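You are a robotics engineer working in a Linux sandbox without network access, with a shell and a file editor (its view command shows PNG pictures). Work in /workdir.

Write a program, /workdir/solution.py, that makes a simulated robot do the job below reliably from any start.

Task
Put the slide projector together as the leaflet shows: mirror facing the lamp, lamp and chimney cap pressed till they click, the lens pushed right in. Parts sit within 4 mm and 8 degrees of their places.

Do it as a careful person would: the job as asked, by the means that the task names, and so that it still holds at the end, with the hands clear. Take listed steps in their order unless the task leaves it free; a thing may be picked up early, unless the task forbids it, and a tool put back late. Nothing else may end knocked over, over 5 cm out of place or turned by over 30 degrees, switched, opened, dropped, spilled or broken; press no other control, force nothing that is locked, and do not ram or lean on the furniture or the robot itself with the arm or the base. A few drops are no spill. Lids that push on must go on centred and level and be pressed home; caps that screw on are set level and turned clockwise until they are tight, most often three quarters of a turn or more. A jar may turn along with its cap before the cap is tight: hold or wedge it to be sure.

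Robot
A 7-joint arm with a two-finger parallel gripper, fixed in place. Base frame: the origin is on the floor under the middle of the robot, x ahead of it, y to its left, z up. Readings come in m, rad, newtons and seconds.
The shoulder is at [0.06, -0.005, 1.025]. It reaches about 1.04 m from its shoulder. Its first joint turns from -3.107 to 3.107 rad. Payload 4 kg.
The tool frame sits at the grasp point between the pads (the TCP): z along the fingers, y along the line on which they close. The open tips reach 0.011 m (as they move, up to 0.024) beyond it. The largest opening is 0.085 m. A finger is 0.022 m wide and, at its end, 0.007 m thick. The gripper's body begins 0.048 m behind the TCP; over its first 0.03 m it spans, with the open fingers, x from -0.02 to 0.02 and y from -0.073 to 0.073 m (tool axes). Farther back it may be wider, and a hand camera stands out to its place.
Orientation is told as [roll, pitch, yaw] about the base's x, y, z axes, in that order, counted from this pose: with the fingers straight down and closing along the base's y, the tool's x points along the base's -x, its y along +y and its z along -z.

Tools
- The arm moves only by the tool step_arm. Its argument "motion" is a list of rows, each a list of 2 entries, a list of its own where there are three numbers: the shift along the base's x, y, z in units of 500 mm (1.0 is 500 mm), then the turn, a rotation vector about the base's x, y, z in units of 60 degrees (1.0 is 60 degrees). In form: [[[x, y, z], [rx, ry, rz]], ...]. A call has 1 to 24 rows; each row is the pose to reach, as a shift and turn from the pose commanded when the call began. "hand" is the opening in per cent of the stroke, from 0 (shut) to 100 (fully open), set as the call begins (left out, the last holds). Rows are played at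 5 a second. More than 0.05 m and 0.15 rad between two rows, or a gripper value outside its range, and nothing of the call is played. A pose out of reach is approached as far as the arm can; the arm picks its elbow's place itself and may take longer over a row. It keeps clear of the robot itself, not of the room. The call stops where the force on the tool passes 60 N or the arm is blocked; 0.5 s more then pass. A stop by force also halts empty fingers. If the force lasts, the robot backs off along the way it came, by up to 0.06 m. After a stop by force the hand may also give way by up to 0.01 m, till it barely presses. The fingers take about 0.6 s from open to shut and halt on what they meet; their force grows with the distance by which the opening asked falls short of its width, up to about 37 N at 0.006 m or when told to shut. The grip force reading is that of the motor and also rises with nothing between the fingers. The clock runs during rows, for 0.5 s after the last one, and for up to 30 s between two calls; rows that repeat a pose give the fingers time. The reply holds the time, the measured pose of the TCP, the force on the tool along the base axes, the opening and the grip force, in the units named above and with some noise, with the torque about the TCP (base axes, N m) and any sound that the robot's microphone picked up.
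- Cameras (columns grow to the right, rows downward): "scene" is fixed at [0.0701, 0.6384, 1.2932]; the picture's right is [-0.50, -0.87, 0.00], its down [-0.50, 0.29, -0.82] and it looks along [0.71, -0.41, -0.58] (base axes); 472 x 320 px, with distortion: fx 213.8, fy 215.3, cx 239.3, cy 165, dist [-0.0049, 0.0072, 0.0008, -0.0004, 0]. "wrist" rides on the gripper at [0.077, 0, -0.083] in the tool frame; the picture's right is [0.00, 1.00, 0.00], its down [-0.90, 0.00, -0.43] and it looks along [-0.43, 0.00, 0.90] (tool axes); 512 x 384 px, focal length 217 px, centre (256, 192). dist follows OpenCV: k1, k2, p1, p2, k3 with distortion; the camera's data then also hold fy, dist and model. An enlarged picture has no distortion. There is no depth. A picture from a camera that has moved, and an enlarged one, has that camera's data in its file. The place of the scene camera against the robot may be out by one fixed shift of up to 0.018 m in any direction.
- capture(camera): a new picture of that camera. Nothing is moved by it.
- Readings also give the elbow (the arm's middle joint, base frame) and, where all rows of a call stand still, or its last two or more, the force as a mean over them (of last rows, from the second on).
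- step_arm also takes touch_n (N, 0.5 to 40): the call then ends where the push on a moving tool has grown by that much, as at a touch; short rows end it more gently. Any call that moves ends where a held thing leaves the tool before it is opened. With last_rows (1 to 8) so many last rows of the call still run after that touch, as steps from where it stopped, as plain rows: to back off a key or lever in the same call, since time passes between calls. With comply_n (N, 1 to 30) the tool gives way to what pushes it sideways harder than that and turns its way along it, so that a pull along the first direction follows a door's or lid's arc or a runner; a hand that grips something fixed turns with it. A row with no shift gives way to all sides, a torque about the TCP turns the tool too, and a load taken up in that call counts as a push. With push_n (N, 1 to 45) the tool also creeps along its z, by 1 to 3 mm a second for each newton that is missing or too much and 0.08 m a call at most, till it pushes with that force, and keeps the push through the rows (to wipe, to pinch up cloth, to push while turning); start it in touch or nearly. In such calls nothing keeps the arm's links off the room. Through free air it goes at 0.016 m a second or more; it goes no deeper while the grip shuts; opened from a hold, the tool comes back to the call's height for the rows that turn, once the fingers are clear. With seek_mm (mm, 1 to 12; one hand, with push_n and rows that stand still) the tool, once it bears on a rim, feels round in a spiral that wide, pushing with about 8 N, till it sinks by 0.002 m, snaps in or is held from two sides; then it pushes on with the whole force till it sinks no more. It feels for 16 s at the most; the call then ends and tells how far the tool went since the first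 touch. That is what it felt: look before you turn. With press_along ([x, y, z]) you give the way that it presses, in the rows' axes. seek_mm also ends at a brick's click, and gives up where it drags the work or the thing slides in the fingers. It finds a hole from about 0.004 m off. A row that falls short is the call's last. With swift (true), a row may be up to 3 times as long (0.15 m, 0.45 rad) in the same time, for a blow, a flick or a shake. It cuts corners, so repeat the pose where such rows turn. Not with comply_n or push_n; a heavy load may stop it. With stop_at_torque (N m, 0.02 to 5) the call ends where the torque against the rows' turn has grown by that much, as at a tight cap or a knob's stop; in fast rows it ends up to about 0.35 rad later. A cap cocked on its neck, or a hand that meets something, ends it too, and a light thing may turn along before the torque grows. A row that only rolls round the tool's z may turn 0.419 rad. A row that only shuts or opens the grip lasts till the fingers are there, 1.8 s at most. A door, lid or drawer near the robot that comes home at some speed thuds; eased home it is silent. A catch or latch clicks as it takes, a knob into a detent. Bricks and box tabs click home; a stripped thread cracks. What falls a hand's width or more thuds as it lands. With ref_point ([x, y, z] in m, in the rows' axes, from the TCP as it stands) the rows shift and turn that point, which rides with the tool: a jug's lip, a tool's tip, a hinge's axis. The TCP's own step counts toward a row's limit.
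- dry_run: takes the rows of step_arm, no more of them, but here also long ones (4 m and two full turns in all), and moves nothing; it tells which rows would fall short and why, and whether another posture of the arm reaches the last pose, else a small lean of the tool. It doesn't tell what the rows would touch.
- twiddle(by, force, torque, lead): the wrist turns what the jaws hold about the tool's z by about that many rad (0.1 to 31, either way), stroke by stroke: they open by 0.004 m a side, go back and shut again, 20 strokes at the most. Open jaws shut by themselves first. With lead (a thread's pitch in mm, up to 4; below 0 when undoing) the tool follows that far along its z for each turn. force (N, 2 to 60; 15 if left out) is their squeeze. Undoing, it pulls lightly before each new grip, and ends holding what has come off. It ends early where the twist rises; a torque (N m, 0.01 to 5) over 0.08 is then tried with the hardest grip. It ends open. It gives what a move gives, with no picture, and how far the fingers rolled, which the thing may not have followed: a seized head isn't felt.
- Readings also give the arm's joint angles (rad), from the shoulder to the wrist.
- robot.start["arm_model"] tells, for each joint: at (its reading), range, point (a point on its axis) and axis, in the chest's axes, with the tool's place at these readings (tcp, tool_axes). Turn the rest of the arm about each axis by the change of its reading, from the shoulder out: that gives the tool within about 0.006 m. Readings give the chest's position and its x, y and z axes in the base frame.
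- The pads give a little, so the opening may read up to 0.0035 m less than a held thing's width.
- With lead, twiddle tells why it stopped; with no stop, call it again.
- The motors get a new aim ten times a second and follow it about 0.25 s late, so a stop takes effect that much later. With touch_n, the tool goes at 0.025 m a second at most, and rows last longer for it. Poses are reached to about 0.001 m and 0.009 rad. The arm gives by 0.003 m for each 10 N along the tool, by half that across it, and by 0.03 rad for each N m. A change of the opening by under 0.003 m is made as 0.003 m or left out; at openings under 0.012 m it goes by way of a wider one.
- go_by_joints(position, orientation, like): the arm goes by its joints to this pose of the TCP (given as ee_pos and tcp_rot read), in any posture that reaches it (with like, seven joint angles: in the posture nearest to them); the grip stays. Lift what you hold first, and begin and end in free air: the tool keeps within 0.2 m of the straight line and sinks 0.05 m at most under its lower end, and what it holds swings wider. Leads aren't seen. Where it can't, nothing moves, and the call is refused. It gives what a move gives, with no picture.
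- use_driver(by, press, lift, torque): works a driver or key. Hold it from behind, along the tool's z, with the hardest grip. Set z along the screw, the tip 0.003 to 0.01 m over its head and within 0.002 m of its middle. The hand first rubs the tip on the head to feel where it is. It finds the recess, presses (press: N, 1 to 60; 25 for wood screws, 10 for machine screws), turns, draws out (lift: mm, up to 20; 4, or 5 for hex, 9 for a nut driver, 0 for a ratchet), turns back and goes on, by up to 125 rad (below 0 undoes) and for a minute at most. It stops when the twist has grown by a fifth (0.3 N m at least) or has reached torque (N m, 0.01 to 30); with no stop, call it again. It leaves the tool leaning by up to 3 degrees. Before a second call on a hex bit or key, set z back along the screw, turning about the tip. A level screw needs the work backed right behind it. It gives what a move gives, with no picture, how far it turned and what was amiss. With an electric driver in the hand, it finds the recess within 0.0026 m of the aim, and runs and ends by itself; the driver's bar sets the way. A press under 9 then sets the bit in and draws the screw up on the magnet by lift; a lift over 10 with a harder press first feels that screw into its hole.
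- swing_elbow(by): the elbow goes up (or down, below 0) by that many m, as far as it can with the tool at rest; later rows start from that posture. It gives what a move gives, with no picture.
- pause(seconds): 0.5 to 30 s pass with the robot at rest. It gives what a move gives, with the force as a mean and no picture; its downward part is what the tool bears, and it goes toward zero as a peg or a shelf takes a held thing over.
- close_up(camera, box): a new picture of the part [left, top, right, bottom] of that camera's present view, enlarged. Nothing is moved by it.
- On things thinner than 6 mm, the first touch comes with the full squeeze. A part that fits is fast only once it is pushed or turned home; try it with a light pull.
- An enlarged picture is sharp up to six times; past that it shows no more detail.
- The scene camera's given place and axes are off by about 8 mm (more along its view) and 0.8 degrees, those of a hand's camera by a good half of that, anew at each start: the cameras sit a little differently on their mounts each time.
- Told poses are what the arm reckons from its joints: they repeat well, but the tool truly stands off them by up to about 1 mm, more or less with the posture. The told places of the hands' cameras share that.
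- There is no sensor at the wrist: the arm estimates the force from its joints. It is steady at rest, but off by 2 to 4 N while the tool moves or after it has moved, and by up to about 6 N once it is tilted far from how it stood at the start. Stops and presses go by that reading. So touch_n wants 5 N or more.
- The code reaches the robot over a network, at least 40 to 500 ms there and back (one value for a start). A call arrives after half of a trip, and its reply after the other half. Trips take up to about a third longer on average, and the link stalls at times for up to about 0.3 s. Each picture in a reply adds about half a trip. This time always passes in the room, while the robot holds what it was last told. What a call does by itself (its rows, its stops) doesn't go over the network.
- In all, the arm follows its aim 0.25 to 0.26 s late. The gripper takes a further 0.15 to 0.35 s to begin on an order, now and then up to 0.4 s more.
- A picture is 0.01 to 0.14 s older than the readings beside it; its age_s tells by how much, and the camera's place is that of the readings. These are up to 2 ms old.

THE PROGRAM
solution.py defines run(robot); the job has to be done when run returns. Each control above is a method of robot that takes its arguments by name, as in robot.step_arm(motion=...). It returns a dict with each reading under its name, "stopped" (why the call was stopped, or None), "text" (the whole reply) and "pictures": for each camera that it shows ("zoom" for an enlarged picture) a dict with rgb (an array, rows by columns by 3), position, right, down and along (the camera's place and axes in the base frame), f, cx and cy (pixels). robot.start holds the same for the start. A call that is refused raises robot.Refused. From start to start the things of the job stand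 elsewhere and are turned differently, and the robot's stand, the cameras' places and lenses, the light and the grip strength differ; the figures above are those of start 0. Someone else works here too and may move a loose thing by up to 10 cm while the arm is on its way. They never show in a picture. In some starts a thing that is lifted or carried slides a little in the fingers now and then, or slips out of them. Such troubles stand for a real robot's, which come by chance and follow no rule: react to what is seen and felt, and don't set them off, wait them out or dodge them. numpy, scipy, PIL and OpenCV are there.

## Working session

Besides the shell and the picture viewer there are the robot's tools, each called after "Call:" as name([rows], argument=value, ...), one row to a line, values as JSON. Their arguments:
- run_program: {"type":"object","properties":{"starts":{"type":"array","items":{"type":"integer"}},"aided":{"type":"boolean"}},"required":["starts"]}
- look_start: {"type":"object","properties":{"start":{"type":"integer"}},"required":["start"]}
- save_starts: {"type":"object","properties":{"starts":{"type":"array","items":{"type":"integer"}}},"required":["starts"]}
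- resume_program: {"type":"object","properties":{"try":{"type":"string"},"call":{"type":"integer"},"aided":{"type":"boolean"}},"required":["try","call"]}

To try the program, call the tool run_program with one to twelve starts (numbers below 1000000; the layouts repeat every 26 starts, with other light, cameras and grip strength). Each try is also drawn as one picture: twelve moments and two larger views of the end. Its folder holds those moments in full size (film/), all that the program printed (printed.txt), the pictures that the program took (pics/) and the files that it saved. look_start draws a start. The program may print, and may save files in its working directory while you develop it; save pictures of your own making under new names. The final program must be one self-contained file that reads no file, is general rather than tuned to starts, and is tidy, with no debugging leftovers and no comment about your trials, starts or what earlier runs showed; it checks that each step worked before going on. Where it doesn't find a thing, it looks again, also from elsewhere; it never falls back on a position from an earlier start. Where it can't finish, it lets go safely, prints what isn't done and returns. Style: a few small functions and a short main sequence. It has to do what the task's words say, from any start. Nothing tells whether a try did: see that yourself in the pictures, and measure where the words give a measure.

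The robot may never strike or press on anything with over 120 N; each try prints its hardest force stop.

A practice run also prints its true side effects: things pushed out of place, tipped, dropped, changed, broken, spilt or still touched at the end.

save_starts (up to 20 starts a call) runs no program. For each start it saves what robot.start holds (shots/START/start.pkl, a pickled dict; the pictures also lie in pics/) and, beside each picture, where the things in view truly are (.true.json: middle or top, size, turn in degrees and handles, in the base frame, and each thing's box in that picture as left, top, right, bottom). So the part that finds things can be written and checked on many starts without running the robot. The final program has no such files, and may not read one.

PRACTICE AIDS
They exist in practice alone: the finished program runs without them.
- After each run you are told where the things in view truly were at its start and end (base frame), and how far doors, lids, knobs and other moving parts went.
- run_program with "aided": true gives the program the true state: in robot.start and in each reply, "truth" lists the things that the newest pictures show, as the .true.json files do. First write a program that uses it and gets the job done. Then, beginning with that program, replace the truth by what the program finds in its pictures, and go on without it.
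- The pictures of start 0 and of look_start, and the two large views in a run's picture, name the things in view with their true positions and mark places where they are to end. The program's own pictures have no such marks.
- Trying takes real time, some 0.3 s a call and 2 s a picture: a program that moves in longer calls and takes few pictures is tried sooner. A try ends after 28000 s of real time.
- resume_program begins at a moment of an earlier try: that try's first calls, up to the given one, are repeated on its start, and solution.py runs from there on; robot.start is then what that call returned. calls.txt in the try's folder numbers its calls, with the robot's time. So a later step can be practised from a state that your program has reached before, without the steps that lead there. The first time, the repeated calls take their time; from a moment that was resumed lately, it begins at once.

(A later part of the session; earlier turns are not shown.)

```bash
cd /workdir && cat src/b_models.py src/e_kit.py src/g_plan.py
```

```text
# ---------------------------------------------------------------- the kit and the gripper

TABLE = 740.0
DECK = 23.2  # the top of the projector's base


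def plate(colour, sides=(-1, 1)):
    """A frame with a round glass that shows on these sides."""
    return Shape(box(colour, span(7.7), span(49.3), (0, 70.3)),
                 rims=[bore((side * 3.85, 0, 45.9), 20.1, side * X) for side in sides])


MIRROR, CONDENSER, FILTER = plate(BLACK, [1]), plate(GOLD), plate(GREEN)
BASE = Shape(
    box(SLATE, span(250), span(103.8), (2, DECK)),
    box(SLATE, (85.4, 124.7), span(51.2), (DECK, 83)),
    *[box(STEEL, (-112, 39), span(5.7, y), (DECK, 29)) for y in (-33.7, 33.7)],
    rims=[*[slot(span(8.9, x), span(50.9), DECK) for x in (-100, -30, -2, 26)],
          slot(span(13.1, 66), span(51.2), DECK), bore((-66, 0, DECK), 11.3, Z),
          bore((85.4, 0, 53.3), 16.7, -X), bore((124.7, 0, 53.3), 16.9, X)])
HOOD = Shape(box(SLATE, span(158.3), span(79.7), (0, 69.3)),
             lathe(SLATE, (20.1, 69.3), (20.1, 89.4), x=-29.6),
             rims=[bore((-29.6, 0, 89.4), 17, Z), bore((79.2, 0, 29.8), 19.8, X)])
CARRIER = Shape(box(RED, span(11.9), span(50, 31), (0, 16)),
                box(RED, span(11.9), span(125.2), (16, 28.6)),
                *[box(RED, span(11.9), y, (28.6, 57.4)) for y in ((-62.6, -50.1), span(24), (50.1, 62.6))])
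LAMP = Shape(lathe(STEEL, (9.5, 0), (11, 1.5), (11, 20)),
             lathe(WHITE, (11.3, 20), (12.5, 23), (12.5, 60)),
             lathe(BLACK, (12.5, 60), (11.8, 65.5), (4.9, 71)))
CAP = Shape(lathe(BLACK, (16, 0), (16, 7.5)), lathe(BLACK, (23.9, 7.5), (23.9, 18.4), (16, 23)))
LENS = Shape(lathe(STEEL, (14.2, 0), (16, 2), (16, 38.2)), lathe(BLACK, (19.7, 38.2), (19.7, 57.3)))
SLIDE = Shape(box(WHITE, span(3), span(49.6), (0, 49.5)))
OPTICS_BLOCK = Shape(box(WOOD, span(199.2), span(79.7), (0, 19.6)), rims=[bore((77.8, 0, 19.6), 11.4, Z)])
SLIDE_BLOCK = Shape(box(WOOD, span(199.9), span(110.1), (0, 19.4)))
LEAFLET = Shape(placed(turned(Y, 26.5), box(WHITE, (0, 3), span(421), (0, 297))))
LEAFLET_ROOM = placed(turned(Y, 26.5), box(ANY, (-8, 12), span(450), (-5, 310)))

DOWN = pose(turn=np.diag([-1.0, 1.0, -1.0]))  # the tool with its fingers straight down
FULL_OPENING = 85.3


def tip_depth(opening):
    """How far the fingertips reach beyond the TCP."""
    return np.sqrt(57.5 ** 2 - (opening / 2 - 5.7) ** 2) - 33


def pad_marks():
    """The pale sides of the two open pads, by which the camera finds its place on the hand."""
    tip, half = tip_depth(FULL_OPENING), FULL_OPENING / 2
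    sides = [box(ANY, (10.9, 11), (k * (half + 1.45), k * (half + 6.6)), (tip - 36.9, tip - 3)) for k in (-1, 1)]
    return Shape(*sides, rims=[line((-10.8, y, tip - 36), (-10.8, y, tip - 3), X, X) for y in (-half, half)])


@lru_cache(maxsize=None)
def gripper(opening):
    """The fingers and the palm, in the tool frame."""
    tip, half = tip_depth(opening), opening / 2
    fingers = [(11, 0, 7, 0, 37.5), (11, 7, 13, 7, 38), (13.5, 2, 20, 38, 45), (13.5, 2, 33, 45, 60)]
    solids = [box(BLACK, span(2 * x), (side * (half + y0), side * (half + y1)), (tip - z0, tip - z1))
              for x, y0, y1, z0, z1 in fingers for side in (-1, 1)]
    link, spread_by = box(BLACK, span(39), span(14), (0, 64)), np.arcsin((half - 5.7) / 57.5)
    links = [placed(pose((0, side * 12.7, -78), -side * spread_by * X), link) for side in (-1, 1)]
    return Shape(*solids, *links, box(BLACK, span(39), span(150), (-48, -90)))


@lru_cache(maxsize=None)
def hand(opening):
    """The gripper, and the wrist and the camera with room to spare, in the tool frame."""
    return Shape(*gripper(opening).solids,
                 lathe(BLACK, (53, -370), (51, -125), (46, -84)),
                 box(BLACK, (-62, -37), span(44), (-72, -140)),
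                 box(BLACK, (40, 75), span(30), (-100, -135)),
                 box(BLACK, (40, 96), span(100), (-128, -200)),
                 placed(pose((77, 0, -83)) @ turned(Y, -25.5), box(BLACK, span(40), span(40), (3, -44))))


# ---------------------------------------------------------------- what goes where

# The fingers close to this width round a point of the part, their tips so far past it. The cost tells against it.
Grip = namedtuple("Grip", "point width bite yaws cost", defaults=[0])

ROUND, ACROSS, FACES = tuple(range(0, 360, 15)), (0, 180), (90, 270)
UPRIGHT, LYING = [np.eye(4)], [turned(Y, 90)]
ANY_SIDE = [turned(Y, angle) for angle in (0, 90, 180, 270)] + [turned(X, 90), turned(X, -90)]


@dataclass(eq=False)
class Seat:
    """A place for a part, and how deep and towards where it is open, in its holder's frame."""
    holder: object
    place: np.ndarray
    depth: float = 0
    mouth: tuple = (0, 0, 1)
    fall: float = 0  # the last stretch, which the part goes by itself

    @property
    def pose(self):
        return self.holder.pose @ self.place

    @property
    def out(self):
        return self.holder.pose[:3, :3] @ self.mouth

    @property
    def release(self):
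        """The seat at the height at which the fingers let go."""
        return replace(self, place=pose(self.fall * Z) @ self.place, depth=self.depth - self.fall)

    def turns(self, angles):
        """The same seat with the part turned about its own z by each of these angles."""
        return [replace(self, place=self.place @ turned(Z, angle)) for angle in angles]


@dataclass(eq=False)
class Thing:
    """A thing in the room. Its place is kept in its holder's frame; without a holder, it is where it was lost."""
    name: str
    shape: Shape = None
    home: Seat = None
    packing: Seat = None
    grips: tuple = ()
    crown: tuple = None  # where it is pressed, if it goes in from above
    force: float = 0  # the hardest push that it gets
    twins: tuple = (0,)  # the turns about its z that leave it as it was
    clicks: bool = False
    clicked: bool = False
    holder: object = None
    place: np.ndarray = None
    level: bool = True  # whether it stands or lies flat

    @property
    def pose(self):
        return self.holder.pose @ self.place if self.holder else self.place

    @property
    def body(self):
        return self.shape, self.pose

    @property
    def middle(self):
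        return apply(self.pose, self.shape.middle)

    @property
    def carriers(self):
        """The thing itself, its holder, and so on down to the table or the arm."""
        return [self] + (self.holder.carriers if isinstance(self.holder, Thing) else [self.holder])

    @property
    def nearest_home(self):
        return min(self.home.turns(self.twins), key=lambda seat: norm(seat.pose - self.pose))

    @property
    def misfit(self):
        """How far the part is from its home: across its seat and out of it (mm), and in degrees."""
        offset = inv(self.nearest_home.pose) @ self.pose
        shift = apply(offset, self.shape.middle) - self.shape.middle
        angle = np.arccos(min(offset[2, 2], 1)) if self.twins == ROUND else norm(change(np.eye(4), offset)[3:])
        return norm(shift[:2]), shift[2], angle / DEG

    @property
    def at_home(self):
        """Whether the part has its foot in its home, straight or not."""
        foot = (inv(self.home.pose) @ self.pose)[:3, 3]
        return norm(foot[:2]) < 5 and abs(foot[2]) < self.home.depth - 2 and self.misfit[2] < 20

    @property
    def entered(self):
        """Whether the part stands straight in its home, however deep."""
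        if self.holder is not self.home.holder:
            return False
        across, out, angle = self.misfit
        return self.clicked or (across < 3 and out > -8 and angle < 6)

    @property
    def seated(self):
        return self.entered and (self.clicked if self.clicks else self.misfit[1] < 2.5)

    @property
    def settled(self):
        """Whether it lies as steadily as it can."""
        return self.level and steady(self.shape, self.pose)

    @property
    def lost(self):
        return not self.holder and self.place is not None

    @property
    def fallen(self):
        """Whether it is a part that has been lost, and may lie in any way."""
        return bool(self.home) and self.lost

    @property
    def in_place(self):
        return not self.home or self.entered

    @property
    def out(self):
        """The direction in which the part comes out of where it is."""
        return self.home.out if self.holder is self.home.holder else Z

    def settle(self, T, holder=None):
        self.holder = holder or self.holder
        self.place = inv(self.holder.pose) @ T

    def lose(self):
        self.place, self.holder = self.pose, None

    def astray(self, how):
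        """The trouble to raise when the thing is not as was thought. A part will then be sought anew."""
        if self.home:
            self.lose()
        return Trouble(f"the {self.name} {how}")


def kit():
    """The things that stay where they are, and the parts in the leaflet's order."""
    base, leaflet = Thing("base", BASE), Thing("leaflet", LEAFLET)
    slides, optics = Thing("slide block", SLIDE_BLOCK), Thing("optics block", OPTICS_BLOCK)

    def optic(name, shape, x, packed_x, twins=(0, 180)):
        grips = (Grip((0, 0, 54), 49.3, 9, ACROSS), Grip((0, 0, 63), 7.7, 12, FACES, 0.5),
                 *[Grip((0, 0, z), 49.3, 8, ACROSS, cost) for z, cost in ((63, 0.4), (38, 0.5), (12, 0.7))])
        return Thing(name, shape, Seat(base, pose((x, 0, 8)), 16), Seat(optics, pose((packed_x, 0, 4)), 16),
                     grips, (0, 0, 70.3), 30, twins)

    def slide(name, y, packed_x, fall):
        grips = (Grip((0, 0, 42), 3, 15, FACES), *[Grip((0, 0, z), 49.6, 8, ACROSS, 1) for z in (42, 25)])
        return Thing(name, SLIDE, Seat(carrier, pose((0, y, 22)), 36, fall=fall),
                     Seat(slides, pose((packed_x, 0, 4)), 16), grips, (0, 0, 49.5), 10, (0, 180))

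    lamp = Thing("lamp", LAMP, Seat(base, pose((-66, 0, 8.5)), 15), None,
                 (Grip((0, 0, 48), 25, 10, ROUND),), (0, 0, 71), 45, ROUND, clicks=True)
    hood = Thing("hood", HOOD, Seat(base, pose((-36.5, 0, 24)), 6), None,
                 (Grip((-29.6, 0, 80), 40, 8, FACES), Grip((-29.6, 0, 80), 40, 8, ROUND, 0.15)), (8, 0, 69.3), 20)
    cap = Thing("chimney cap", CAP, Seat(hood, pose((-29.6, 0, 82.5)), 8), None,
                (Grip((0, 0, 13), 48, 8, ROUND),), (0, 0, 23), 45, ROUND, clicks=True)
    carrier = Thing("slide carrier", CARRIER, Seat(base, pose((66, -31, 8)), 16), Seat(slides, pose((-75, -11, 4)), 16),
                    (Grip((0, -31, 32), 12, 12, FACES), Grip((0, -8, 54), 12, 5, FACES, 0.9)), (0, 31, 28.6), 30)
    lens = Thing("lens", LENS, Seat(base, pose((85.2, 0, 53.5)) @ turned(Y, 90), 39, (1, 0, 0)),
                 Seat(slides, pose((37, 0, 40.5)) @ turned(Y, 90), 10),
                 (Grip((0, 0, 52), 39.5, 16, ROUND), Grip((0, 0, 59), 39.5, 16, ROUND, 0.15)), None, 10, ROUND)
    parts = [lamp, optic("mirror", MIRROR, -100, -34, (0,)), optic("rear condenser", CONDENSER, -30, -72),
             optic("front condenser", CONDENSER, 26, 4), optic("heat filter", FILTER, -2, 42), hood, cap,
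             carrier, slide("first slide", 31, -29.7, 19), slide("second slide", -31, 8.3, 10), lens]
    return [base, leaflet, slides, optics], parts


# ---------------------------------------------------------------- planning grips and ways

# A way to hold a part: the tool's pose in the part's frame, and the width between the pads.
Hold = namedtuple("Hold", "tool width cost")
Move = namedtuple("Move", "hold seat cost")


def raised(T, height):
    return pose(height * Z) @ T


def clearance(bodies, obstacles):
    """The least distance from the bodies to the obstacles and the table, as far as it matters."""
    gaps = [apply(A, shape.corners)[:, 2].min() - TABLE for shape, A in bodies]
    for (shape, A), (other, B) in product(bodies, obstacles):
        points = apply(inv(B) @ A, shape.cloud)
        near = np.all((points > other.low - 40) & (points < other.high + 40), 1)
        if near.any():
            gap = min(other.distance(points[near]).min(), shape.distance(apply(inv(A) @ B, other.cloud)).min())
            gaps.append(gap - 12 * (other is LEAFLET))
    return min(gaps)


@lru_cache(maxsize=None)
def holds(grips, firm=True):
    """Every way to use these grips: turned, tilted, less deep or, unless firm, with a corner of the pads."""
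    found = []
    for point, width, bite, yaws, cost in grips:
        bites = [(0, share * bite) for share in (1, 0.7, 0.5, 0.3)]
        bites += [(side * (11 - depth), depth) for side in (-1, 1) for depth in (2, 0.4) if not firm]
        for yaw, tilt, (offset, depth) in product(yaws, range(-135, 136, 15), bites):
            tool = pose(point) @ turned(Z, yaw) @ DOWN @ turned(Y, tilt) @ pose((offset, 0, depth - tip_depth(width)))
            found.append(Hold(tool, width, cost + 0.05 * (bite - depth + abs(offset))))
    return found


def strain(tools):
    """How awkward these tool poses are: leaning, the camera low, the arm near its limits."""
    room = np.minimum(slack(tools), slack(raised(tools, 45)))
    slope, lean = abs(tools[..., 2, 1]), np.arccos(np.clip(-tools[..., 2, 2], -1, 1))
    cost = lean ** 2 + 2 * slope ** 2 + np.maximum(-tools[..., 2, 0], 0) + 2 * np.maximum(0.4 - room, 0)
    return np.where((room > 0.05) & (slope < 0.6) & (lean < 1.5), cost, np.inf)


def approach(tool):
    """The way, as nearly up as can be, by which the open fingers leave what is between them."""
    return unit(Z - tool[:3, 1] * tool[2, 1])


def openings(width):
    """The openings to try round this width, the widest first. The jaws would overshoot a small one."""
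    return [max(width + extra, 16) for extra in (14, 8, 4)]


def opening(tool, width, obstacles):
    """The widest opening with which the hand can come to this pose and leave it, or None."""
    if clearance([(hand(round(width)), tool)], []) > 0.8:
        for wide in openings(width):
            shape = hand(int(np.ceil(wide)))
            if all(clearance([(shape, pose(gap * approach(tool)) @ tool)], obstacles) > 1.4 for gap in (0, 20, 45)):
                return wide
    return None


def way_out(shape, T, hold, out, obstacles):
    """How far a held part has to go from T in this direction to be in the clear, or None."""
    for gap in range(12, 130, 6):
        at = pose(gap * out) @ T
        if slack(at @ hold.tool) < 0.03 or clearance([(hand(round(hold.width)), at @ hold.tool)], obstacles) < 1.4:
            break
        if gap > 20 and clearance([(shape, at)], obstacles) > 7:
            return gap
    return None


def choose(shape, options, start, seats, obstacles, whim):
    """The easiest move, if any, by which one of the holds takes a part from its start to one of the seats.

    The start is None if the part is held already. The first seat is preferred. Whim adds
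    chance to the choice, so that a step that failed is tried in another way.
    """
    def fits(hold, at):
        return (opening(at.pose @ hold.tool, hold.width, obstacles + [(shape, at.pose)])
                and way_out(shape, at.pose, hold, at.out, obstacles))

    tools, liftable = np.array([hold.tool for hold in options]), {}
    costs = strain(np.array([seat.pose for seat in seats]) @ tools[:, None]) + 0.8 * (np.arange(len(seats)) > 0)
    costs += np.array([hold.cost + RANDOM.uniform(0, whim) for hold in options])[:, None]
    if start is not None:
        costs += strain(start.pose @ tools)[:, None]
    for i, j in zip(*np.unravel_index(np.argsort(costs, None)[:np.isfinite(costs).sum()], costs.shape)):
        if i not in liftable:
            liftable[i] = start is None or fits(options[i], start)
        if liftable[i] and fits(options[i], seats[j]):
            return Move(options[i], seats[j], costs[i, j])
    return None


def carried(load, T):
    return [(shape, T @ place) for shape, place in load]


def passable(poses, load, obstacles, margin):
    """Whether the arm can take the load through the poses, this far off things, or less just over the ends."""
    steps = path(poses, 12)
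    limits = [clearance(carried(load, T), obstacles) - 1 + 0.3 * norm((steps - T)[:, :2, 3], axis=1)
              for T in (poses[0], poses[-1])]
    return (slack(steps).min() > min(0.02, slack(poses[0]) - 0.02)
            and all(clearance(carried(load, T), obstacles) > min(margin, *near) for T, *near in zip(steps, *limits)))


def above(T, load, obstacles, extra=0):
    """A pose over T, drawn in or leant as the reach demands, from which the load passes over everything."""
    top = max(apply(B, shape.corners)[:, 2].max() for shape, B in obstacles if shape is not LEAFLET)
    (lean, yaw), outward = lean_and_yaw(T), turned(Z, azimuth(T[:3, 3]))[:3, 0]
    changes = product((0, 20, 50, 100, 200), (0, 5, 10, 20), (0, 0.2, 0.5, 1))
    for pull, tip, ease in sorted(changes, key=lambda sizes: np.dot(sizes, (1, 3, 100))):
        over = pose(T[:3, 3] - pull * outward, (1 - ease) * lean + tip * DEG * np.cross(outward, Z))
        over = over @ pose(turn=yaw * Z) @ DOWN
        lowest = min(apply(A, shape.corners)[:, 2].min() for shape, A in carried(load, over))
        over = raised(over, max(top + 20 + extra - lowest, 0))
        if (slack(over) > 0.1 and clearance(carried(load, over), obstacles) > 15
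                and passable([T, over], load, obstacles, 8)):
            return over
    raise Trouble("there is no room over the work")


def route(start, goal, load, obstacles):
    """The poses by which the load gets from start to goal without touching anything."""
    def inside(T):
        place = SHOULDER + 450 * turned(Z, azimuth(T[:3, 3]))[:3, 0]
        return pose((*place[:2], T[2, 3] + 20), lean_and_yaw(T)[1] * Z) @ DOWN

    sideways = norm((goal - start)[:2, 3])
    hemmed_in = sideways > 15 and min(clearance(carried(load, T), obstacles) for T in (start, goal)) < 8
    if not hemmed_in and passable([start, goal], load, obstacles, 8 if sideways < 90 else 25):
        return [goal]
    for extra in (0, 30, 70, 130):
        first, last = (above(T, load, obstacles, extra) for T in (start, goal))
        for vias in [first, last], [first, inside(first), inside(last), last]:
            if passable(vias, load, obstacles, 15):
                return [*vias, goal]
    raise Trouble("there is no clear way")
```

```bash
cd /workdir && cat src/f_scene.py dbg.py le.py lg2.sh cm.py
```

```text
# ---------------------------------------------------------------- knowing where things are

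CELL = 7.0
GRID = np.stack(np.meshgrid(np.arange(200, 1300, CELL), np.arange(-900, 900, CELL), TABLE, indexing="ij"), -1)[:, :, 0]
ON_TABLE, LOOSE = spread((4, 4, 0.1), (0.05, 0.05, 4)), spread(4, 8)


def resting(shape, turn):
    """The shape's pose when it lies turned like this on the floor, its middle over the origin."""
    middle, lowest = apply(turn, shape.middle), apply(turn, shape.corners)[:, 2].min(initial=0)
    return pose((-middle[0], -middle[1], -lowest)) @ turn


def levelled(shape, T):
    """The nearest pose in which the shape rests on the table."""
    up = max([*T[:3, :3].T, *-T[:3, :3].T], key=lambda axis: axis[2])
    return pose((*apply(T, shape.middle)[:2], TABLE)) @ resting(shape, pose(turn=np.cross(up, Z)) @ pose(turn=T[:3, :3]))


def steady(shape, rest):
    """Whether the shape is unlikely to topple from this pose on the floor."""
    size = np.ptp(apply(rest, shape.corners), axis=0)
    return size[2] < 1.15 * size[:2].min()


def distance(points, bodies):
    """How far the points are from the nearest of the bodies."""
    return np.min([np.full(len(points), np.inf), *[shape.distance(apply(inv(T), points)) for shape, T in bodies]], 0)


def nearness(thing, points):
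    """How likely a thing is to turn up at these points, from 1 down."""
    return np.interp(norm((points - thing.middle)[..., :2], axis=-1), (130, 600), (1, 0.4)) if thing.lost else 1


def in_sight(views, shape, T):
    """Whether most of the shape would show in one of the views."""
    return max(view.clear[view.pixels(apply(T, shape.cloud))].mean() for view in views) > 0.7


class Scene:
    """Everything on the table, as last seen."""

    def __init__(self):
        self.fixtures, self.parts = kit()
        self.base, self.leaflet = self.fixtures[:2]
        self.table = SimpleNamespace(pose=np.eye(4))
        self.top, self.groups = None, {}
        for part in self.parts:
            if part.packing:
                part.holder, part.place = part.packing.holder, part.packing.place

    @property
    def things(self):
        return self.fixtures + self.parts

    def standing(self, *but):
        """The bodies that stand on the table or in each other, but for these and what they hold."""
        return [thing.body for thing in self.things
                if thing.carriers[-1] is self.table and not any(other in thing.carriers[:-1] for other in but)]

    def group(self, thing):
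        """The thing's shape together with all that it holds."""
        def within(rider):
            return np.eye(4) if rider is thing else within(rider.holder) @ rider.place

        bodies = [(rider.shape, within(rider)) for rider in self.things if thing in rider.carriers[:-1]]
        key = tuple((shape, T.tobytes()) for shape, T in bodies)
        if key not in self.groups:
            self.groups[key] = joined(bodies) if bodies[1:] else thing.shape
        return self.groups[key]

    def map_table(self, views):
        """Notes which points of GRID lie on the table."""
        bare = cv2.erode(np.uint8(likeness(views, BARE, GRID) > 0.6), np.ones((3, 3), np.uint8))
        outlines = cv2.findContours(bare, cv2.RETR_EXTERNAL, cv2.CHAIN_APPROX_SIMPLE)[0]
        if not outlines:
            raise Trouble("the table is not in sight")
        self.top = cv2.fillConvexPoly(0 * bare, cv2.convexHull(max(outlines, key=cv2.contourArea)), 1)

    def free_spots(self, part):
        """Two points of the table, near at hand, with room round them for the part."""
        room = norm((part.shape.high - part.shape.low)[:2]) / 2
        inland = cv2.distanceTransform(np.pad(self.top, 1), cv2.DIST_L2, 3)[1:-1, 1:-1] * CELL
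        spots = GRID[inland > room + 25]
        gaps = distance(spots + 10 * Z, self.standing(part))
        worth = np.minimum(gaps - room, 70) - 0.3 * abs(norm((spots - SHOULDER)[:, :2], axis=1) - 500)
        spots = spots[np.argsort(-worth)]
        return spots[0], spots[np.argmax(norm(spots - spots[0], axis=1) > 120)]

    def backdrop(self, view, thing):
        """The view for seeking a thing among the things that are known, on the table alone if it is a part."""
        lost = [part.body for part in self.parts if part.lost and part.shape.size < thing.shape.size]
        solids = solids_of(self.standing(thing) + lost)
        if self.leaflet.holder and thing is not self.leaflet:
            solids.append(placed(self.leaflet.pose, LEAFLET_ROOM))
        view = view.against(solids, {solid.colour for solid in self.group(thing).solids})
        if thing.home:
            cells = np.float32((view.ground() - GRID[0, 0]) / CELL)
            view.clear &= cv2.remap(self.top, cells[..., 1], cells[..., 0], cv2.INTER_NEAREST)
        return view

    def on_table(self, views, thing, turns):
        """Poses of a thing, turned in these ways, wherever the table is free and not seen to be bare."""
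        shape, guesses = thing.shape, []
        every = 1 + int(shape.size // 150)
        spots = GRID[::every, ::every][self.top[::every, ::every] > 0]
        for rest in (resting(shape, turn) for turn in turns):
            middles = spots + apply(rest, shape.middle)
            bare = np.min([likeness(views, BARE, middles + 12 * side) for side in (0, X, Y)], 0)
            free = (bare < 0.5) & (distance(middles, self.standing(thing)) > 0) & (nearness(thing, middles) > 0.45)
            shifts = np.zeros((free.sum(), 4, 4))
            shifts[:, :3, 3] = spots[free]
            guesses += [turned(Z, yaw) @ rest + shifts for yaw in ROUND]
        return np.concatenate(guesses)

    def tumbled(self, views, part):
        """Poses of a part in any attitude, wherever its colour shows near the place at which it was lost."""
        skin, count = probes(part.shape)[0], 30000
        colour = np.bincount(skin[:, 12].astype(int)).argmax()
        points = RANDOM.uniform((-140, -140, TABLE), (140, 140, TABLE + 130), (100000, 3)) + part.middle * (1, 1, 0)
        points = points[np.argsort(-likeness(views, colour, points, 1))[:600]]
        points = points[np.argsort(distance(points, self.standing(part)) < 0, kind="stable")[:150]]
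        poses = np.repeat(np.eye(4)[None], count, 0)
        poses[:, :3, :3] = Rotation.random(count, RANDOM).as_matrix()
        marks = RANDOM.choice(skin[skin[:, 12] == colour, :3], count)
        poses[:, :3, 3] = RANDOM.choice(points, count) - np.einsum("nij,nj->ni", poses[:, :3, :3], marks)
        return poses

    def sightings(self, views, thing):
        """Fits of a thing wherever it may be, each with its holder and whether it lies level there."""
        shape, others = self.group(thing), self.standing(thing)
        if thing.holder:
            yield fit(views, shape, thing.pose, ON_TABLE if thing.level else LOOSE, others), self.table, thing.level
            return
        turns = ANY_SIDE if thing.fallen else LYING if thing.shape is LAMP else UPRIGHT
        yield from ((seen, self.table, True)
                    for seen in search(views, shape, self.on_table(views, thing, turns), ON_TABLE, others))
        if thing.fallen:
            for seat in thing.packing, thing.home:
                if seat and seat.holder.carriers[-1] and (seat is thing.packing or seat.holder.in_place):
                    yield fit(views, shape, seat.pose, spread(0.7, 0.7), others), seat.holder, True
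            yield fit(views, shape, thing.pose, LOOSE, others), self.table, False
            for seen in search(views, shape, self.tumbled(views, thing), LOOSE, others):
                for T in seen.pose, *flipped(shape, seen.pose):
                    yield fit(views, shape, T, LOOSE / 4, others, 1), self.table, False

    def borne(self, thing, T):
        """How likely a thing is to rest at this pose, neither in the air nor in the table, from 1 down."""
        sunk = TABLE - apply(T, thing.shape.corners)[:, 2].min()
        return np.interp(max(sunk, clearance([(thing.shape, T)], self.standing(thing))), (4, 12), (1, 0.3))

    def find(self, views, thing):
        """Seeks a thing where it was or, if it is lost, anywhere; tells whether it was found."""
        views, shape = [self.backdrop(view, thing) for view in views], self.group(thing)

        def worth(seen, holder, level):
            odds = 1.3 if holder is not self.table else 1 if level else 0.85 * self.borne(thing, seen.pose)
            return merit(views, shape, seen) * odds * nearness(thing, apply(seen.pose, shape.middle))

        best = max(self.sightings(views, thing), key=lambda sighting: worth(*sighting), default=None)
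        if not best or worth(*best) < 0.13:
            return False
        (T, *_), holder, thing.level = best
        if not thing.level and norm(shape.corners - apply(inv(T) @ levelled(shape, T), shape.corners), axis=1).max() < 3.5:
            T, thing.level = levelled(shape, T), True
        thing.settle(T, holder)
        if thing.home and thing.home.holder.carriers[-1] and thing.at_home:
            thing.settle(T, thing.home.holder)
        return True

    def check(self, views):
        """Gives up the places of the things that the views no longer show there."""
        for thing in self.things:
            if thing.holder is self.table:
                gone = not self.find(views, thing) and in_sight(views, *thing.body)
            else:
                gone = thing.carriers[-1] is self.table and self.missing(views, thing)
            if gone:
                thing.lose()

    def missing(self, views, part):
        """Whether a part should show plainly in its holder, and does not."""
        views = [view for view in views if self.visibility(view, part) > 15]
        fits = (fit([view], part.shape, part.pose, spread(1, 0.7), self.others(part), 1) for view in views)
        return max((seen.agreement for seen in fits), default=1) < 0.22

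    def others(self, thing):
        """The bodies that may hide the thing and what it holds."""
        return [other.body for other in self.things if other.carriers[-1] and thing not in other.carriers[:-1]]

    def visibility(self, view, thing):
        return visibility(view, self.group(thing), thing.pose, self.others(thing))

    def follow(self, views, thing, guesses, freedom, least):
        """Corrects the place of a thing from close views, if they show enough of it."""
        views = [view for view in views if self.visibility(view, thing) > 5]
        if views:
            fits = [fit(views, self.group(thing), T, freedom, self.others(thing), 3, (1, 3, 6)) for T in guesses]
            seen = max(fits, key=lambda one: one.agreement + 0.05 * (one is fits[0]))
            if seen.agreement < least:
                raise thing.astray("is not where it was")
            thing.settle(seen.pose)
            if thing.holder is self.table and seen is not fits[0]:
                raise Trouble(f"the {thing.name} lies the other way round")

    def track(self, view, thing):
        """Corrects the place of a thing, and of what it stands in."""
        root = thing.carriers[-2]
        guesses = [root.pose] + (flipped(root.shape, root.pose) if root.pose[2, 2] < 0.9 else [])
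        freedom = spread((1.2, 1.2, 0.02), (0.02, 0.02, 160 / root.shape.size)) if root.level else LOOSE / 4
        self.follow([view], root, guesses, freedom, 0.2)
        if thing is not root:
            self.follow([view], thing, [thing.pose], spread((0.4, 0.4, 0.1), 0.5), 0.1)

    def watch(self, view):
        """Makes sure that the things in plain sight still stand where they did."""
        for thing in self.things:
            if thing.holder is self.table and thing is not self.leaflet and self.visibility(view, thing) > 20:
                self.track(view, thing)


# ======== debug harness
import builtins, pickle, time, traceback, os
_log=open('log.txt','w'); _t0=time.time()
np.set_printoptions(precision=1,suppress=True,linewidth=200)
def log(*a): builtins.print(*a,file=_log,flush=True)
D=SimpleNamespace(truth=[],n=0,shots=[],b=None,view=None,calls=0)
TN={'base':'projector base','leaflet':'projector leaflet','hood':'lamp hood','lamp':'projector lamp','mirror':'lamp mirror','lens':'projection lens','rear condenser':'condenser lens','front condenser':'condenser lens','first slide':'mountain slide','second slide':'mountain slide'}
def terr(th):
    c=[t for t in D.truth if t['name']==TN.get(th.name,th.name)]
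    if not c or not th.carriers[-1]: return ''
    m=apply(th.pose,th.shape.middle); t=min(c,key=lambda t:norm(np.array(t['centre'])*1e3-m))
    yw=np.degrees(np.arctan2(th.pose[1,0],th.pose[0,0]))
    return f"err {m-np.array(t['centre'])*1e3} yaw {(yw-t['yaw']+180)%360-180:.1f} tilt {np.degrees(np.arccos(min(1,th.pose[2,2]))):.1f}/{t['tilt']}"
class Spy:
    def __init__(s,r): s._r=r; s.start=r.start; s.Refused=r.Refused
    def __getattr__(s,name):
        def call(**k):
            r=getattr(s._r,name)(**k); D.calls+=1
            if r.get('pictures'):
                D.truth=r.get('truth') or []; p=list(r['pictures'].values())[0]
                D.shots.append(dict(call=D.calls,pic=p,truth=D.truth,width=D.b.arm.width,tool=D.b.arm.pose))
                log(f'  #{D.calls} pic', *[l for l in r['text'].split('\n') if 'heard' in l])
            else:
                skip=('time_s','ee_pos','tcp_rot','contact_force','torque','grip_width','grasp_force','joint angles','elbow','chest position','chest axes','mean force')
                extra=[l for l in r['text'].split('\n') if l.split(':')[0] not in skip and not l.startswith('joints allow')]
                o={a:(np.round(b,1) if not isinstance(b,str) else b) for a,b in k.items() if a not in('motion','position','orientation','like','press_along')}
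                log(f"  #{D.calls} {r['time_s']}s {name if name!='step_arm' else len(k['motion'])}",*[f'{a}={b}' for a,b in o.items()],np.array(r['ee_pos'])*1e3,np.degrees(r['tcp_rot']).round(),'F',np.array(r['contact_force']),'w',round(r['grip_width']*1e3,1),'J',np.array(r['joint angles']),*extra)
            return r
        return call
def wrap(cls,name,after=None,before=None):
    f=getattr(cls,name)
    def g(self,*a,**k):
        if before: before(self,*a)
        t=time.process_time(); r=f(self,*a,**k)
        if after: after(self,r,time.process_time()-t,*a)
        return r
    setattr(cls,name,g)
_fit=fit; D.finds=[]; D.merits=[]
def fit(views,shape,T,freedom,others=(),tries=4,widths=(1,)):
    r=_fit(views,shape,T,freedom,others,tries,widths)
    if len(widths)>1 and (widths[1]==3 or r.agreement>D.last+0.2):
        D.last=r.agreement
        D.shots[-1].setdefault('fits',[]).append((getattr(D,'what',''),T,r[0],r.agreement,freedom))
        log(f'      fit {r.agreement:.2f}',change(T,r[0])*[1,1,1,57.3,57.3,57.3],r.count,D.what)
    return r
_merit=merit
def merit(views,shape,seen):
    r=_merit(views,shape,seen); D.merits.append((r,seen)); D.merit=r; return r
def _state():
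    if D.shots: D.shots[-1]['things']={t.name:(t.pose,getattr(t.holder,'name','arm' if t.holder is D.b.arm else 'table')) for t in D.b.scene.things if t.carriers[-1]}; D.shots[-1]['mount']=D.b.camera.mount
def _vb(self,views,th,*a): D.verbose=1; D.what=th.name; _state()
def _va(self,r,t,view,th,*a): D.verbose=0; log(f'    seen {th.name}',terr(th),f'{t:.1f}s'); _state()
wrap(Scene,'follow',_va,_vb)
def _true_in_hand(th):
    c=[t for t in D.truth if t['name']==TN.get(th.name,th.name)]
    if not c: return ''
    m=apply(th.pose,th.shape.middle); t=min(c,key=lambda t:norm(np.array(t['centre'])*1e3-m))
    return np.array(apply(inv(D.b.arm.pose),np.array(t['centre'])*1e3))
def _hb(self,views,exp): D.what=self.held.name; _state()
def _ha(self,r,t,views,exp):
    th=self.held; tr=_true_in_hand(th); _state()
    if len(tr): log(f'    hold {th.name} slid',tr-apply(exp,th.shape.middle),'err',apply(th.place,th.shape.middle)-tr,terr(th)[-24:])
wrap(Builder,'check_hold',_ha,_hb)
_vi=View.__init__
def _vinit(self,cam,pic): _vi(self,cam,pic); self.call=next((s['call'] for s in D.shots if s['pic'] is pic),None)
View.__init__=_vinit
def _fb(sc,views,th):
    D.merits=[]; D.merit=0; D.lost=not th.holder
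    D.finds.append(dict(name=th.name,call=D.calls,views=[(v.call,np.packbits(v.clear)) for v in views],top=sc.top,mount=D.b.camera.mount,rgb=D.b.camera.table_rgb,
        state={t.name:(getattr(t.holder,'name','arm' if t.holder is D.b.arm else 'table' if t.holder else None),t.place,t.level,None,t.clicked) for t in sc.things}))
def _fa(sc,r,t,views,th):
    if r:
        calls=[v.call for v in views]; D.truth=[x for s in D.shots if s['call'] in calls for x in s['truth']]
    log(f'    find {th.name} {int(D.lost)} {r} {D.merit:.2f}',getattr(th.holder,'name','level' if th.level else 'LOOSE') if r else '',terr(th) if r else '',f'{t:.1f}s')
wrap(Scene,'find',_fa,_fb)
wrap(Builder,'get_bearings',lambda s,r,t: log('   mount',change(s.camera.told,s.camera.mount)*[1,1,1,573,573,573],s.scene.base.pose[:3,3]))
wrap(Builder,'plan',lambda s,r,t,part,firm: log(f'   plan {part.name} {firm}',r and (r.hold.width,r.hold.cost,r.hold.tool[:3,2].round(2),getattr(r.seat.holder,'name','table'),round(r.cost,2)),f'{t:.1f}s'))
wrap(Builder,'install',lambda s,r,t,part: log(f'  INSTALLED {part.name}',D.mis,part.clicked),lambda s,part: log(f'== {part.name}  ({time.time()-_t0:.0f}s real)'))
for _n in ('look_over','pick','put','insert','press','survey','recover','pinch','draw_base_nearer','inspect'):
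    if hasattr(Builder,_n): wrap(Builder,_n,(lambda n: lambda s,r,t,*a: log(f'   /{n}',np.array(a[0].misfit) if a and n in('insert','press','pinch') else ''))(_n),(lambda n: lambda s,*a: log(f'   {n}'))(_n))
wrap(Builder,'inspect',lambda s,r,t,p: setattr(D,'mis',np.array(p.misfit)))
def print(*a):
    import sys
    if isinstance(sys.exc_info()[1],ValueError): log(traceback.format_exc())
    log('  PRINT',*a)
_init=Builder.__init__
def _i(self,robot): D.b=self; _init(self,robot)
Builder.__init__=_i
_ti=Trouble.__init__
def _tinit(self,*a): log('  !! TROUBLE',*a); _ti(self,*a)
Trouble.__init__=_tinit
_run=run
def run(robot):
    try: _run(Spy(robot))
    except Exception: log(traceback.format_exc()); builtins.print('CRASH',traceback.format_exc()[-60:])
    finally:
        log(f'end {time.time()-_t0:.0f}s real, cpu {time.process_time():.0f}')
        pickle.dump(dict(shots=D.shots,finds=D.finds,camera=D.b.camera and vars(D.b.camera)),open('shots.pkl','wb'))
# true end offsets of the parts, from the last pictures: le.py RUN
import sys,glob,pickle,numpy as np
for f in sorted(glob.glob(f'runs/{sys.argv[1]}*/shots.pkl')):
    S=pickle.load(open(f,'rb'))['shots']; T={}
    for s in S[-3:]:
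        for t in s['truth']: T[t['name'],tuple(t['centre'])]=t
    b=[t for t in T.values() if t['name']=='projector base']
    if not b: continue
    b=b[0]; a=np.radians(b['yaw']); R=np.array([[np.cos(a),np.sin(a),0],[-np.sin(a),np.cos(a),0],[0,0,1]]); o=''
    for t in sorted(T.values(),key=lambda t:t['name']):
        if t['name'] in('projection lens','lamp hood','slide carrier','mountain slide','chimney cap'):
            p=R@(np.array(t['centre'])-b['centre'])*1e3; o+=f" {t['name'].split()[-1]}({p[0]:.1f},{p[1]:.0f},{t['centre'][2]*1e3:.0f},t{t['tilt']})"
    print(f.split('/')[1][4:],o)
# lg2.sh RUN 'start pattern' nlines : from first insert after the pattern
awk "/$2/{g=1} g&&/^   insert/{f=1} f" runs/$1/log.txt | grep -v "seen base\|seen slide b\|seen optics\| pic$\|fit .* base\|fit .*block\|^   /\(put\|inspect\|survey\|recover\)" | sed 's/J \[[^]]*\]//; s/  */ /g; s/the force on the tool changed.*//' | cut -c1-170 | head -$3
# very compact per-part log: python3 cm.py RUNGLOB [part]
import sys,glob,re
for f in sorted(glob.glob(f'runs/{sys.argv[1]}*/log.txt')):
    out=[]; o=''; ins=False; lows=[]
    for l in open(f):
        l=l.strip(); w=l.split()
        if not w: continue
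        if l.startswith('=='): out.append(o); o=' '.join(x[:4] for x in l.split('(')[0][3:].split())+':'
        elif w[0]=='fit':
            v=[float(x) for x in re.findall(r'-?\d+\.\d*',l)[1:7]]; m=max(map(abs,v[:3])); a=max(map(abs,v[3:])); n=l.split(']')[1].split()
            if (float(w[1])<0.3 or m>3.5 or a>3.5) and not (n[1]=='lamp' and float(w[1])>0.25 and a<4): o+=f' {n[1][:4]}{w[1][1:]}({m:.0f},{a:.0f}°)'
        elif w[0] in('press','pinch','draw_base_nearer'): o+=' |'+w[0][:5]; ins=True; last=w[0]
        elif w[0] in('pick','put','inspect'): last=w[0]; ins=False
        elif w[0]=='hold':
            a,b=[[float(x) for x in g.split()] for g in re.findall(r'\[([^]]*)\]',l)[:2]]
            if max(map(abs,a))>3 or max(map(abs,b))>2.5: o+=f'<slid{a}err{b}>'.replace(' ','')
        elif w[0]=='insert': o+=' '; ins=True
        elif w[0]=='/insert': ins=False
        elif w[0]=='plan' and 'base' not in l and 'hood' not in l[18:] and 'carrier' not in l[20:]: o+=' PLAN'+('-' if 'None' in l else '>')
        elif w[0][0]=='#' and w[1]!='pic':
            if ins and 'seek' in l: o+='S'
            elif ins and 'push_n' in l: o+=re.search(r'push_n=(\d)',l).group(1).replace('6','')
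            m=re.search(r'heard: (\w+)',l)
            if m: o+='*' if m.group(1)=='snap' else '*'+m.group(1)
        elif w[0]=='INSTALLED':
            v=[float(x) for x in re.findall(r'-?\d+\.\d*',l)[:3]]
            if v[0]>1.5 or abs(v[1])>1.5 or v[2]>2.5: o+=str(v).replace(' ','')
        elif w[0]=='!!': o+=' !!'+l[11:].replace('the arm stopped: stopped in row','row').replace('the force on the tool changed','touch;').split(';')[0][:45]+'!!'
        elif w[0]=='find' and ('False' in l or float(re.search(r'(True|False) (\S+)',l).group(2))<0.2): o+=' f:'+''.join(x[:4] for x in w[1:3] if not x.isdigit())+('+' if 'True' in l else '-')+re.search(r'(True|False) (\S+)',l).group(2)[1:]
        elif 'Error' in l: o+=' '+l
        elif w[0]=='end': o+=' END '+w[1]
    out.append(o); res=[]
    for o in out:
        if o and (len(sys.argv)<3 or sys.argv[2] in o[:10]) and not o.strip().endswith(':') and (not res or o!=res[-1]): res.append(o.strip())
    print('##',f.split('/')[1][4:],' '.join(res))
```

```bash
cd /workdir && cat src/c_vision.py
```

```text
# ---------------------------------------------------------------- seeing

def picture_pose(picture):
    axes = np.column_stack([picture[key] for key in ("right", "down", "along")])
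    return pose(np.array(picture["position"]) * 1000, Rotation.from_matrix(axes).as_matrix())


def plainness(slope):
    """How surely a change of brightness per pixel is an edge, from 0 to 1."""
    return np.clip((slope - 0.012) / 0.04, 0, 1)


class Camera:
    """The wrist camera: its told and its true place on the tool, and how it shows the table."""

    def __init__(self, picture, tool):
        self.told = self.mount = inv(tool) @ picture_pose(picture)
        self.table_rgb = None

    def balance(self, pictures):
        """Takes the table top's colour from pictures in which it fills much of the view."""
        rgb = np.vstack([picture["rgb"].reshape(-1, 3) for picture in pictures]) + 8.0
        self.table_rgb = np.median(rgb[(rgb[:, 2] < 0.78 * rgb[:, 1]) & (rgb[:, 1] > 60)], 0)


class View:
    """One picture of the wrist camera."""

    def __init__(self, camera, picture):
        self.camera, self.tool = camera, picture_pose(picture) @ inv(camera.told)
        self.focus, self.centre = picture["f"], np.array([picture["cx"], picture["cy"]])
        self.image = cv2.GaussianBlur(np.float32((picture["rgb"] + 8.0) / camera.table_rgb), (0, 0), 0.7)
        self.size = np.array(self.image.shape[1::-1])
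        self.clear = np.pad(np.ones(self.size[::-1] - 8, np.uint8), 4)
        self.colours, self.grain = self.colour_map(), self.edge_map()

    def colour_map(self):
        """For each of COLOURS, how well each pixel fits it."""
        red, green, blue = np.log(self.image).transpose(2, 0, 1)
        seen = np.dstack([red - green, blue - green, green])
        outside = [(seen - seen.clip(*np.transpose(r))) / (0.03, 0.05, 0.15) for r in COLOURS]
        fits = np.exp(-np.sum(np.square(outside), -1), dtype=np.float32)
        fits[SLATE:ANY] *= 1 - fits[BARE]
        return fits

    def edge_map(self):
        """For each pixel, a vector as long as its edge is plain, at twice the angle of its normal."""
        down, right = np.gradient(np.sqrt(self.image), axis=(0, 1))
        doubled = np.sum((right + 1j * down) ** 2, -1)
        doubled *= plainness(abs(doubled) ** 0.5) / (abs(doubled) + 1e-9)
        return np.dstack([doubled.real, doubled.imag])

    def cover(self, solids):
        """The pixels on and just round these solids."""
        covered = np.zeros_like(self.clear)
        for solid in solids:
            cv2.fillConvexPoly(covered, cv2.convexHull(np.int32(self.project(solid.corners).clip(-5000, 5000))), 1)
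        return cv2.dilate(covered, np.ones((5, 5), np.uint8))

    def without(self, solids):
        """The same view with these solids blanked out."""
        view = copy(self)
        view.clear = self.clear & (1 - self.cover(solids))
        return view

    def against(self, solids, colours):
        """The same view for seeking these colours: solids that have them are blanked out, others count as bare."""
        alike = {ANY, *colours, *((WHITE, STEEL) if {WHITE, STEEL} & colours else ())}
        view = self.without([solid for solid in solids if solid.colour in alike])
        view.colours = self.colours.copy()
        view.colours[BARE] = np.where(self.cover(solids), 1 - self.colours[list(colours)].max(0), self.colours[BARE])
        return view

    def ground(self):
        """The points of the table's plane that the pixels show."""
        eye, axes = self.pose[:3, 3], self.pose[:3, :3]
        spots = np.dstack(np.meshgrid(*map(np.arange, self.size))) - self.centre
        rays = spots @ axes[:, :2].T + self.focus * axes[:, 2]
        return eye + rays * (TABLE - eye[2]) / np.minimum(rays[..., 2:], -1)

    def seen_from(self, tool):
        """The same view, as if it had been taken with the tool at this pose."""
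        view = copy(self)
        view.tool = tool
        return view

    @property
    def pose(self):
        return self.tool @ self.camera.mount

    def project(self, points):
        local = apply(inv(self.pose), points)
        return self.centre + self.focus * local[..., :2] / np.maximum(local[..., 2:], 5)

    def pixels(self, points):
        """The rows and columns at which the points lie."""
        spots = self.project(points).clip(0, self.size - 1).astype(int)
        return spots[..., 1], spots[..., 0]

    def scale(self, points):
        """Pixels per mm at about the points' distance."""
        return self.focus / max(apply(inv(self.pose), points)[:, 2].mean(), 50)


def likeness(views, colour, points, doubt=0.01):
    """How much the points have this colour, in the views that show them."""
    clear = np.array([view.clear[view.pixels(points)] for view in views])
    alike = np.array([view.colours[colour][view.pixels(points)] for view in views])
    return np.sum(clear * alike, 0) / (clear.sum(0) + doubt)


@lru_cache(maxsize=None)
def probes(shape):
    """Points on the shape's skin and points just outside its edges, as edge rows with a colour."""
    skin, halo = [], []
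    for solid in shape.solids:
        middle, size = solid.corners.mean(0), np.ptp(solid.corners, axis=0)
        count = int(np.sqrt(size @ np.roll(size, 1)))
        rays = RANDOM.dirichlet(np.full(len(solid.corners), 2 / len(solid.corners)), count) @ solid.corners - middle
        rate = rays @ solid.planes[:, :3].T / -(solid.planes @ np.append(middle, 1))
        normals = solid.planes[rate.argmax(1), :3]
        skin.append(edge_rows(middle + rays / rate.max(1)[:, None], normals, normals, normals, solid.colour))
        edges = solid.edges[RANDOM.choice(len(solid.edges), count * (1 + 3 * (len(solid.corners) > 8)))]
        outside = edges[:, :3] + 7 * unit(edges[:, 6:9] + edges[:, 9:12])
        halo.append(np.column_stack([outside, edges[:, 3:12], np.full(len(edges), BARE)]))
    skin, halo, hull = np.vstack(skin), np.vstack(halo), ConvexHull(shape.corners).equations
    outside = (halo[:, :3] @ hull[:, :3].T + hull[:, 3]).max(1) > 4
    return skin[shape.distance(skin[:, :3] + skin[:, 6:9]) > 0], halo[outside]


def resemblance(views, shape, poses, every=1):
    """For each pose, how well the pictures show the shape's colours there and the table round it."""
    skin, halo = (rows[::every] for rows in probes(shape))
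    rows, is_skin = np.vstack([skin, halo]), np.arange(len(skin) + len(halo)) < len(skin)
    points = apply_all(poses, rows[:, :3])
    seen, alike = np.zeros((2, len(poses), len(rows)))
    for view in views:
        eye = np.einsum("nij,ni->nj", poses[:, :3, :3], view.pose[:3, 3] - poses[:, :3, 3])
        a, b = (unit(eye - shape.middle) @ rows[:, k:k + 3].T for k in (6, 9))
        pixels = view.pixels(points)
        weight = np.where(is_skin, a.clip(0), a * b < 0) * view.clear[pixels]
        seen += weight
        alike += weight * view.colours[(rows[:, 12].astype(int), *pixels)]
    inner, outer = (alike[:, k].sum(1) / (seen[:, k].sum(1) + 0.04 * k.sum()) for k in (is_skin, ~is_skin))
    return inner * (0.1 + 0.9 * outer)


def visible_edges(view, shape, T, others):
    """The shape's edge points in sight, in the base frame, their normals in the picture and their colours."""
    edges, eye = shape.edges, view.pose[:3, 3]
    sight = unit(apply(inv(T), eye) - edges[:, :3])
    a, b = np.sum(sight * edges[:, 6:9], 1), np.sum(sight * edges[:, 9:12], 1)
    seen = np.flatnonzero(np.where(edges[:, 12] == CONTOUR, a * b < 0, np.maximum(a, b) > 0.15))
    seen = seen[view.clear[view.pixels(apply(T, edges[seen, :3]))] > 0]
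    for body, B in [(shape, T), *others]:
        seen = seen[~body.hides(apply(inv(B), eye), apply(inv(B) @ T, edges[seen, :3]))]
    points = apply(T, edges[seen, :3])
    along = view.project(apply(T, edges[seen, :3] + 0.1 * edges[seen, 3:6])) - view.project(points)
    return points, unit(along)[:, ::-1] * (1, -1), shape.colours[seen]


def visibility(view, shape, T, others):
    """How many edge points in sight fix the shape's place, in the direction in which they are fewest."""
    across = visible_edges(view, shape, T, others)[1]
    return np.linalg.eigvalsh(across.T @ across)[0]


def alignment(views, shape, poses, others, blur):
    """For each of these neighbouring poses, how well the shape's edges lie on the pictures'."""
    score = np.zeros(len(poses))
    for view in views:
        points, across, _ = visible_edges(view, shape, poses[0], others)
        if len(points):
            every = len(points) * len(views) // 400 + 1
            grain = cv2.GaussianBlur(view.grain, (0, 0), blur * view.scale(points))
            pixels = view.pixels(apply_all(poses @ inv(poses[0]), points[::every]))
            a, b = across[::every].T
            score += every * np.einsum("npk,kp->n", grain[pixels], [a * a - b * b, 2 * a * b])
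    return score


def nearest_edges(view, spots, across, colours, reach):
    """How many pixels across from each spot the picture has an edge of that colour, and how plain it is."""
    steps = np.arange(-np.ceil(reach) - 3, np.ceil(reach) + 3.5, 0.5)
    columns, rows = (spots[:, None] + steps[:, None] * across[:, None] - 0.5).transpose(2, 0, 1)
    values = np.sqrt([map_coordinates(view.image[..., k], [rows, columns], order=1, mode="nearest") for k in range(3)])
    alike = map_coordinates(view.colours, [colours[:, None] + 0 * rows, rows, columns], order=1, mode="nearest")
    alike = 0.7 + 0.3 * np.maximum(alike[:, :-10], alike[:, 10:])
    slope = norm(values[..., 5:-3] - values[..., 3:-5], axis=0)
    before, here, after, steps = slope[:, :-2], slope[:, 1:-1], slope[:, 2:], steps[5:-5]
    merit = ((here >= after) & (here > before)) * alike * np.sqrt(here) * np.exp(-(steps / reach) ** 2)
    best = np.arange(len(spots)), merit.argmax(1)
    between = 0.25 * (before - after)[best] / np.minimum((before - 2 * here + after)[best], -1e-9)
    return steps[best[1]] + between.clip(-0.25, 0.25), (merit[best] > 0) * alike[best] * plainness(here[best])


def evidence(view, shape, T, reach, others=()):
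    """Compares the shape's edges at T with the picture's, up to reach mm away.

    Gives the normal equations (6 x 7) for a nudge of T, and each edge point's agreement.
    """
    points, across, colours = visible_edges(view, shape, T, others)
    if len(points) < 4:
        return np.zeros((6, 7)), np.zeros(0)
    local, scale = apply(inv(view.pose), points), view.scale(points)
    reach = max(reach, 1.5 / scale)
    miss, plain = nearest_edges(view, view.project(points), across, colours, reach * scale)
    slope = np.column_stack([across, -np.sum(across * local[:, :2], 1) / local[:, 2]])
    slope = slope * view.focus / scale / local[:, 2:] @ view.pose[:3, :3].T
    rows = np.column_stack([slope, np.cross(points - T[:3, 3], slope), miss / scale])
    agreement = plain / (1 + (miss / scale / (0.5 * reach)) ** 2) ** 2
    return rows[:, :6].T * agreement @ rows / reach ** 2, agreement


class Fit(namedtuple("Fit", "pose support count")):
    """A pose found for a shape, and how many of how many edge points agree with the pictures."""

    @property
    def agreement(self):
        return self.support / (self.count + 5)


def snap(views, shape, T, expected, freedom, others):
    """Moves the shape from T onto the nearest edges."""
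    stiffness = inv(freedom @ freedom.T)
    for reach in (1.6, 1.2, 1, 0.8, 0.8):
        equations, agreement = zip(*[evidence(view, shape, T, reach, others) for view in views])
        total = sum(equations) + np.column_stack([stiffness, stiffness @ change(T, expected)])
        T = nudge(T, np.linalg.solve(total[:, :6], total[:, 6]))
    agreement = np.concatenate(agreement)
    return Fit(T, agreement.sum(), len(agreement))


def best_few(poses, scores, shape, count, apart):
    """The best poses, no two of which put the shape within so many mm of each other."""
    corners = apply_all(poses, list(product(*zip(shape.low, shape.high))))
    left = np.argsort(-scores)
    while len(left) and count:
        yield poses[left[0]]
        left, count = left[norm(corners[left] - corners[left[0]], axis=-1).max(1) > apart], count - 1


def fit(views, shape, expected, freedom, others=(), tries=4, widths=(1,)):
    """The pose at which the shape's edges agree best, sought over so many times its freedom."""
    found = [snap(views, shape, expected, expected, freedom, others)]
    for width in widths:
        poses = scatter(expected, width * freedom, 1500)
        for T in best_few(poses, alignment(views, shape, poses, others, 1.2), shape, tries, 4):
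            near = scatter(T, 0.3 * width * freedom, 300)
            T = near[alignment(views, shape, near, others, 0.6).argmax()]
            found.append(snap(views, shape, T, expected, width * freedom, others))

    def worth(one):
        distance = norm(inv(freedom) @ change(expected, one.pose))
        return (one.support - 0.2 * one.count) / (found[0].count + 20) - 0.06 * np.log1p(distance ** 2 / 4)

    return max(found, key=worth)


def flipped(shape, T):
    """The three poses in which the shape fills the same box as at T."""
    middle = pose(shape.middle)
    return [T @ middle @ turned(axis, 180) @ inv(middle) for axis in (X, Y, Z)]


def merit(views, shape, seen):
    """How surely the pictures show the shape where it was fitted, by its edges and its colours."""
    return seen.agreement * resemblance(views, shape, seen.pose[None])[0] ** 0.5


def search(views, shape, guesses, freedom, others):
    """Fits of the shape near the likeliest of the guesses, first by colour, then by edges."""
    parts = np.array_split(guesses, len(guesses) // 4000 + 1)
    guesses = guesses[np.argsort(-np.concatenate([resemblance(views, shape, part, 7) for part in parts]))[:1500]]
    for T in best_few(guesses, resemblance(views, shape, guesses), shape, 8, 25):
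        for size in (1, 0.8, 0.6, 0.4):
            near = scatter(T, freedom * size, 100)
            T = near[resemblance(views, shape, near).argmax()]
        yield fit(views, shape, T, freedom, others, 1)


def find_pads(view):
    """Sets the camera's place on the tool from a picture of the open pads."""
    pads = fit([view], pad_marks(), view.tool, spread(5, 0.2), tries=12)
    if pads.agreement < 0.5:
        raise Trouble("the camera does not show the pads")
    view.camera.mount = inv(pads.pose) @ view.pose


def calibrate(pad_view, views, T):
    """Refines the camera's place on the tool together with the base's pose T, which it gives."""
    camera, pads = pad_view.camera, pad_marks()
    sizes = np.r_[5, 5, 0.2, np.array([0.02, 0.02, 3]) * DEG, 5, 5, 5, np.full(3, 0.5 * DEG)]
    for doubt in (5, 2, 1, 0.3):
        total = np.column_stack([np.diag(sizes ** -2), np.zeros(12)])
        total[2, 12] = (TABLE - T[2, 3]) * total[2, 2]
        for view, shape, at in [(pad_view, pads, pad_view.tool), *[(view, BASE, T) for view in views]]:
            seen = fit([view], shape, at, spread(doubt if shape is BASE else 0.7, doubt / 5)).pose
            weight = evidence(view, shape, seen, 0.8)[0][:, :6]
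            weight = weight @ inv(np.eye(6) + spread(0.3, 0.05) ** 2 @ weight)
            by_camera = spread(1, 1 / DEG, view.tool, at[:3, 3] - view.pose[:3, 3])
            effect = np.hstack([np.eye(6) * (shape is BASE), -by_camera])
            total += effect.T @ weight @ np.column_stack([effect, change(at, seen)])
        step = np.linalg.solve(total[:, :12], total[:, 12])
        T, camera.mount = nudge(T, step[:6]), nudge(camera.mount, step[6:])
    return T
```

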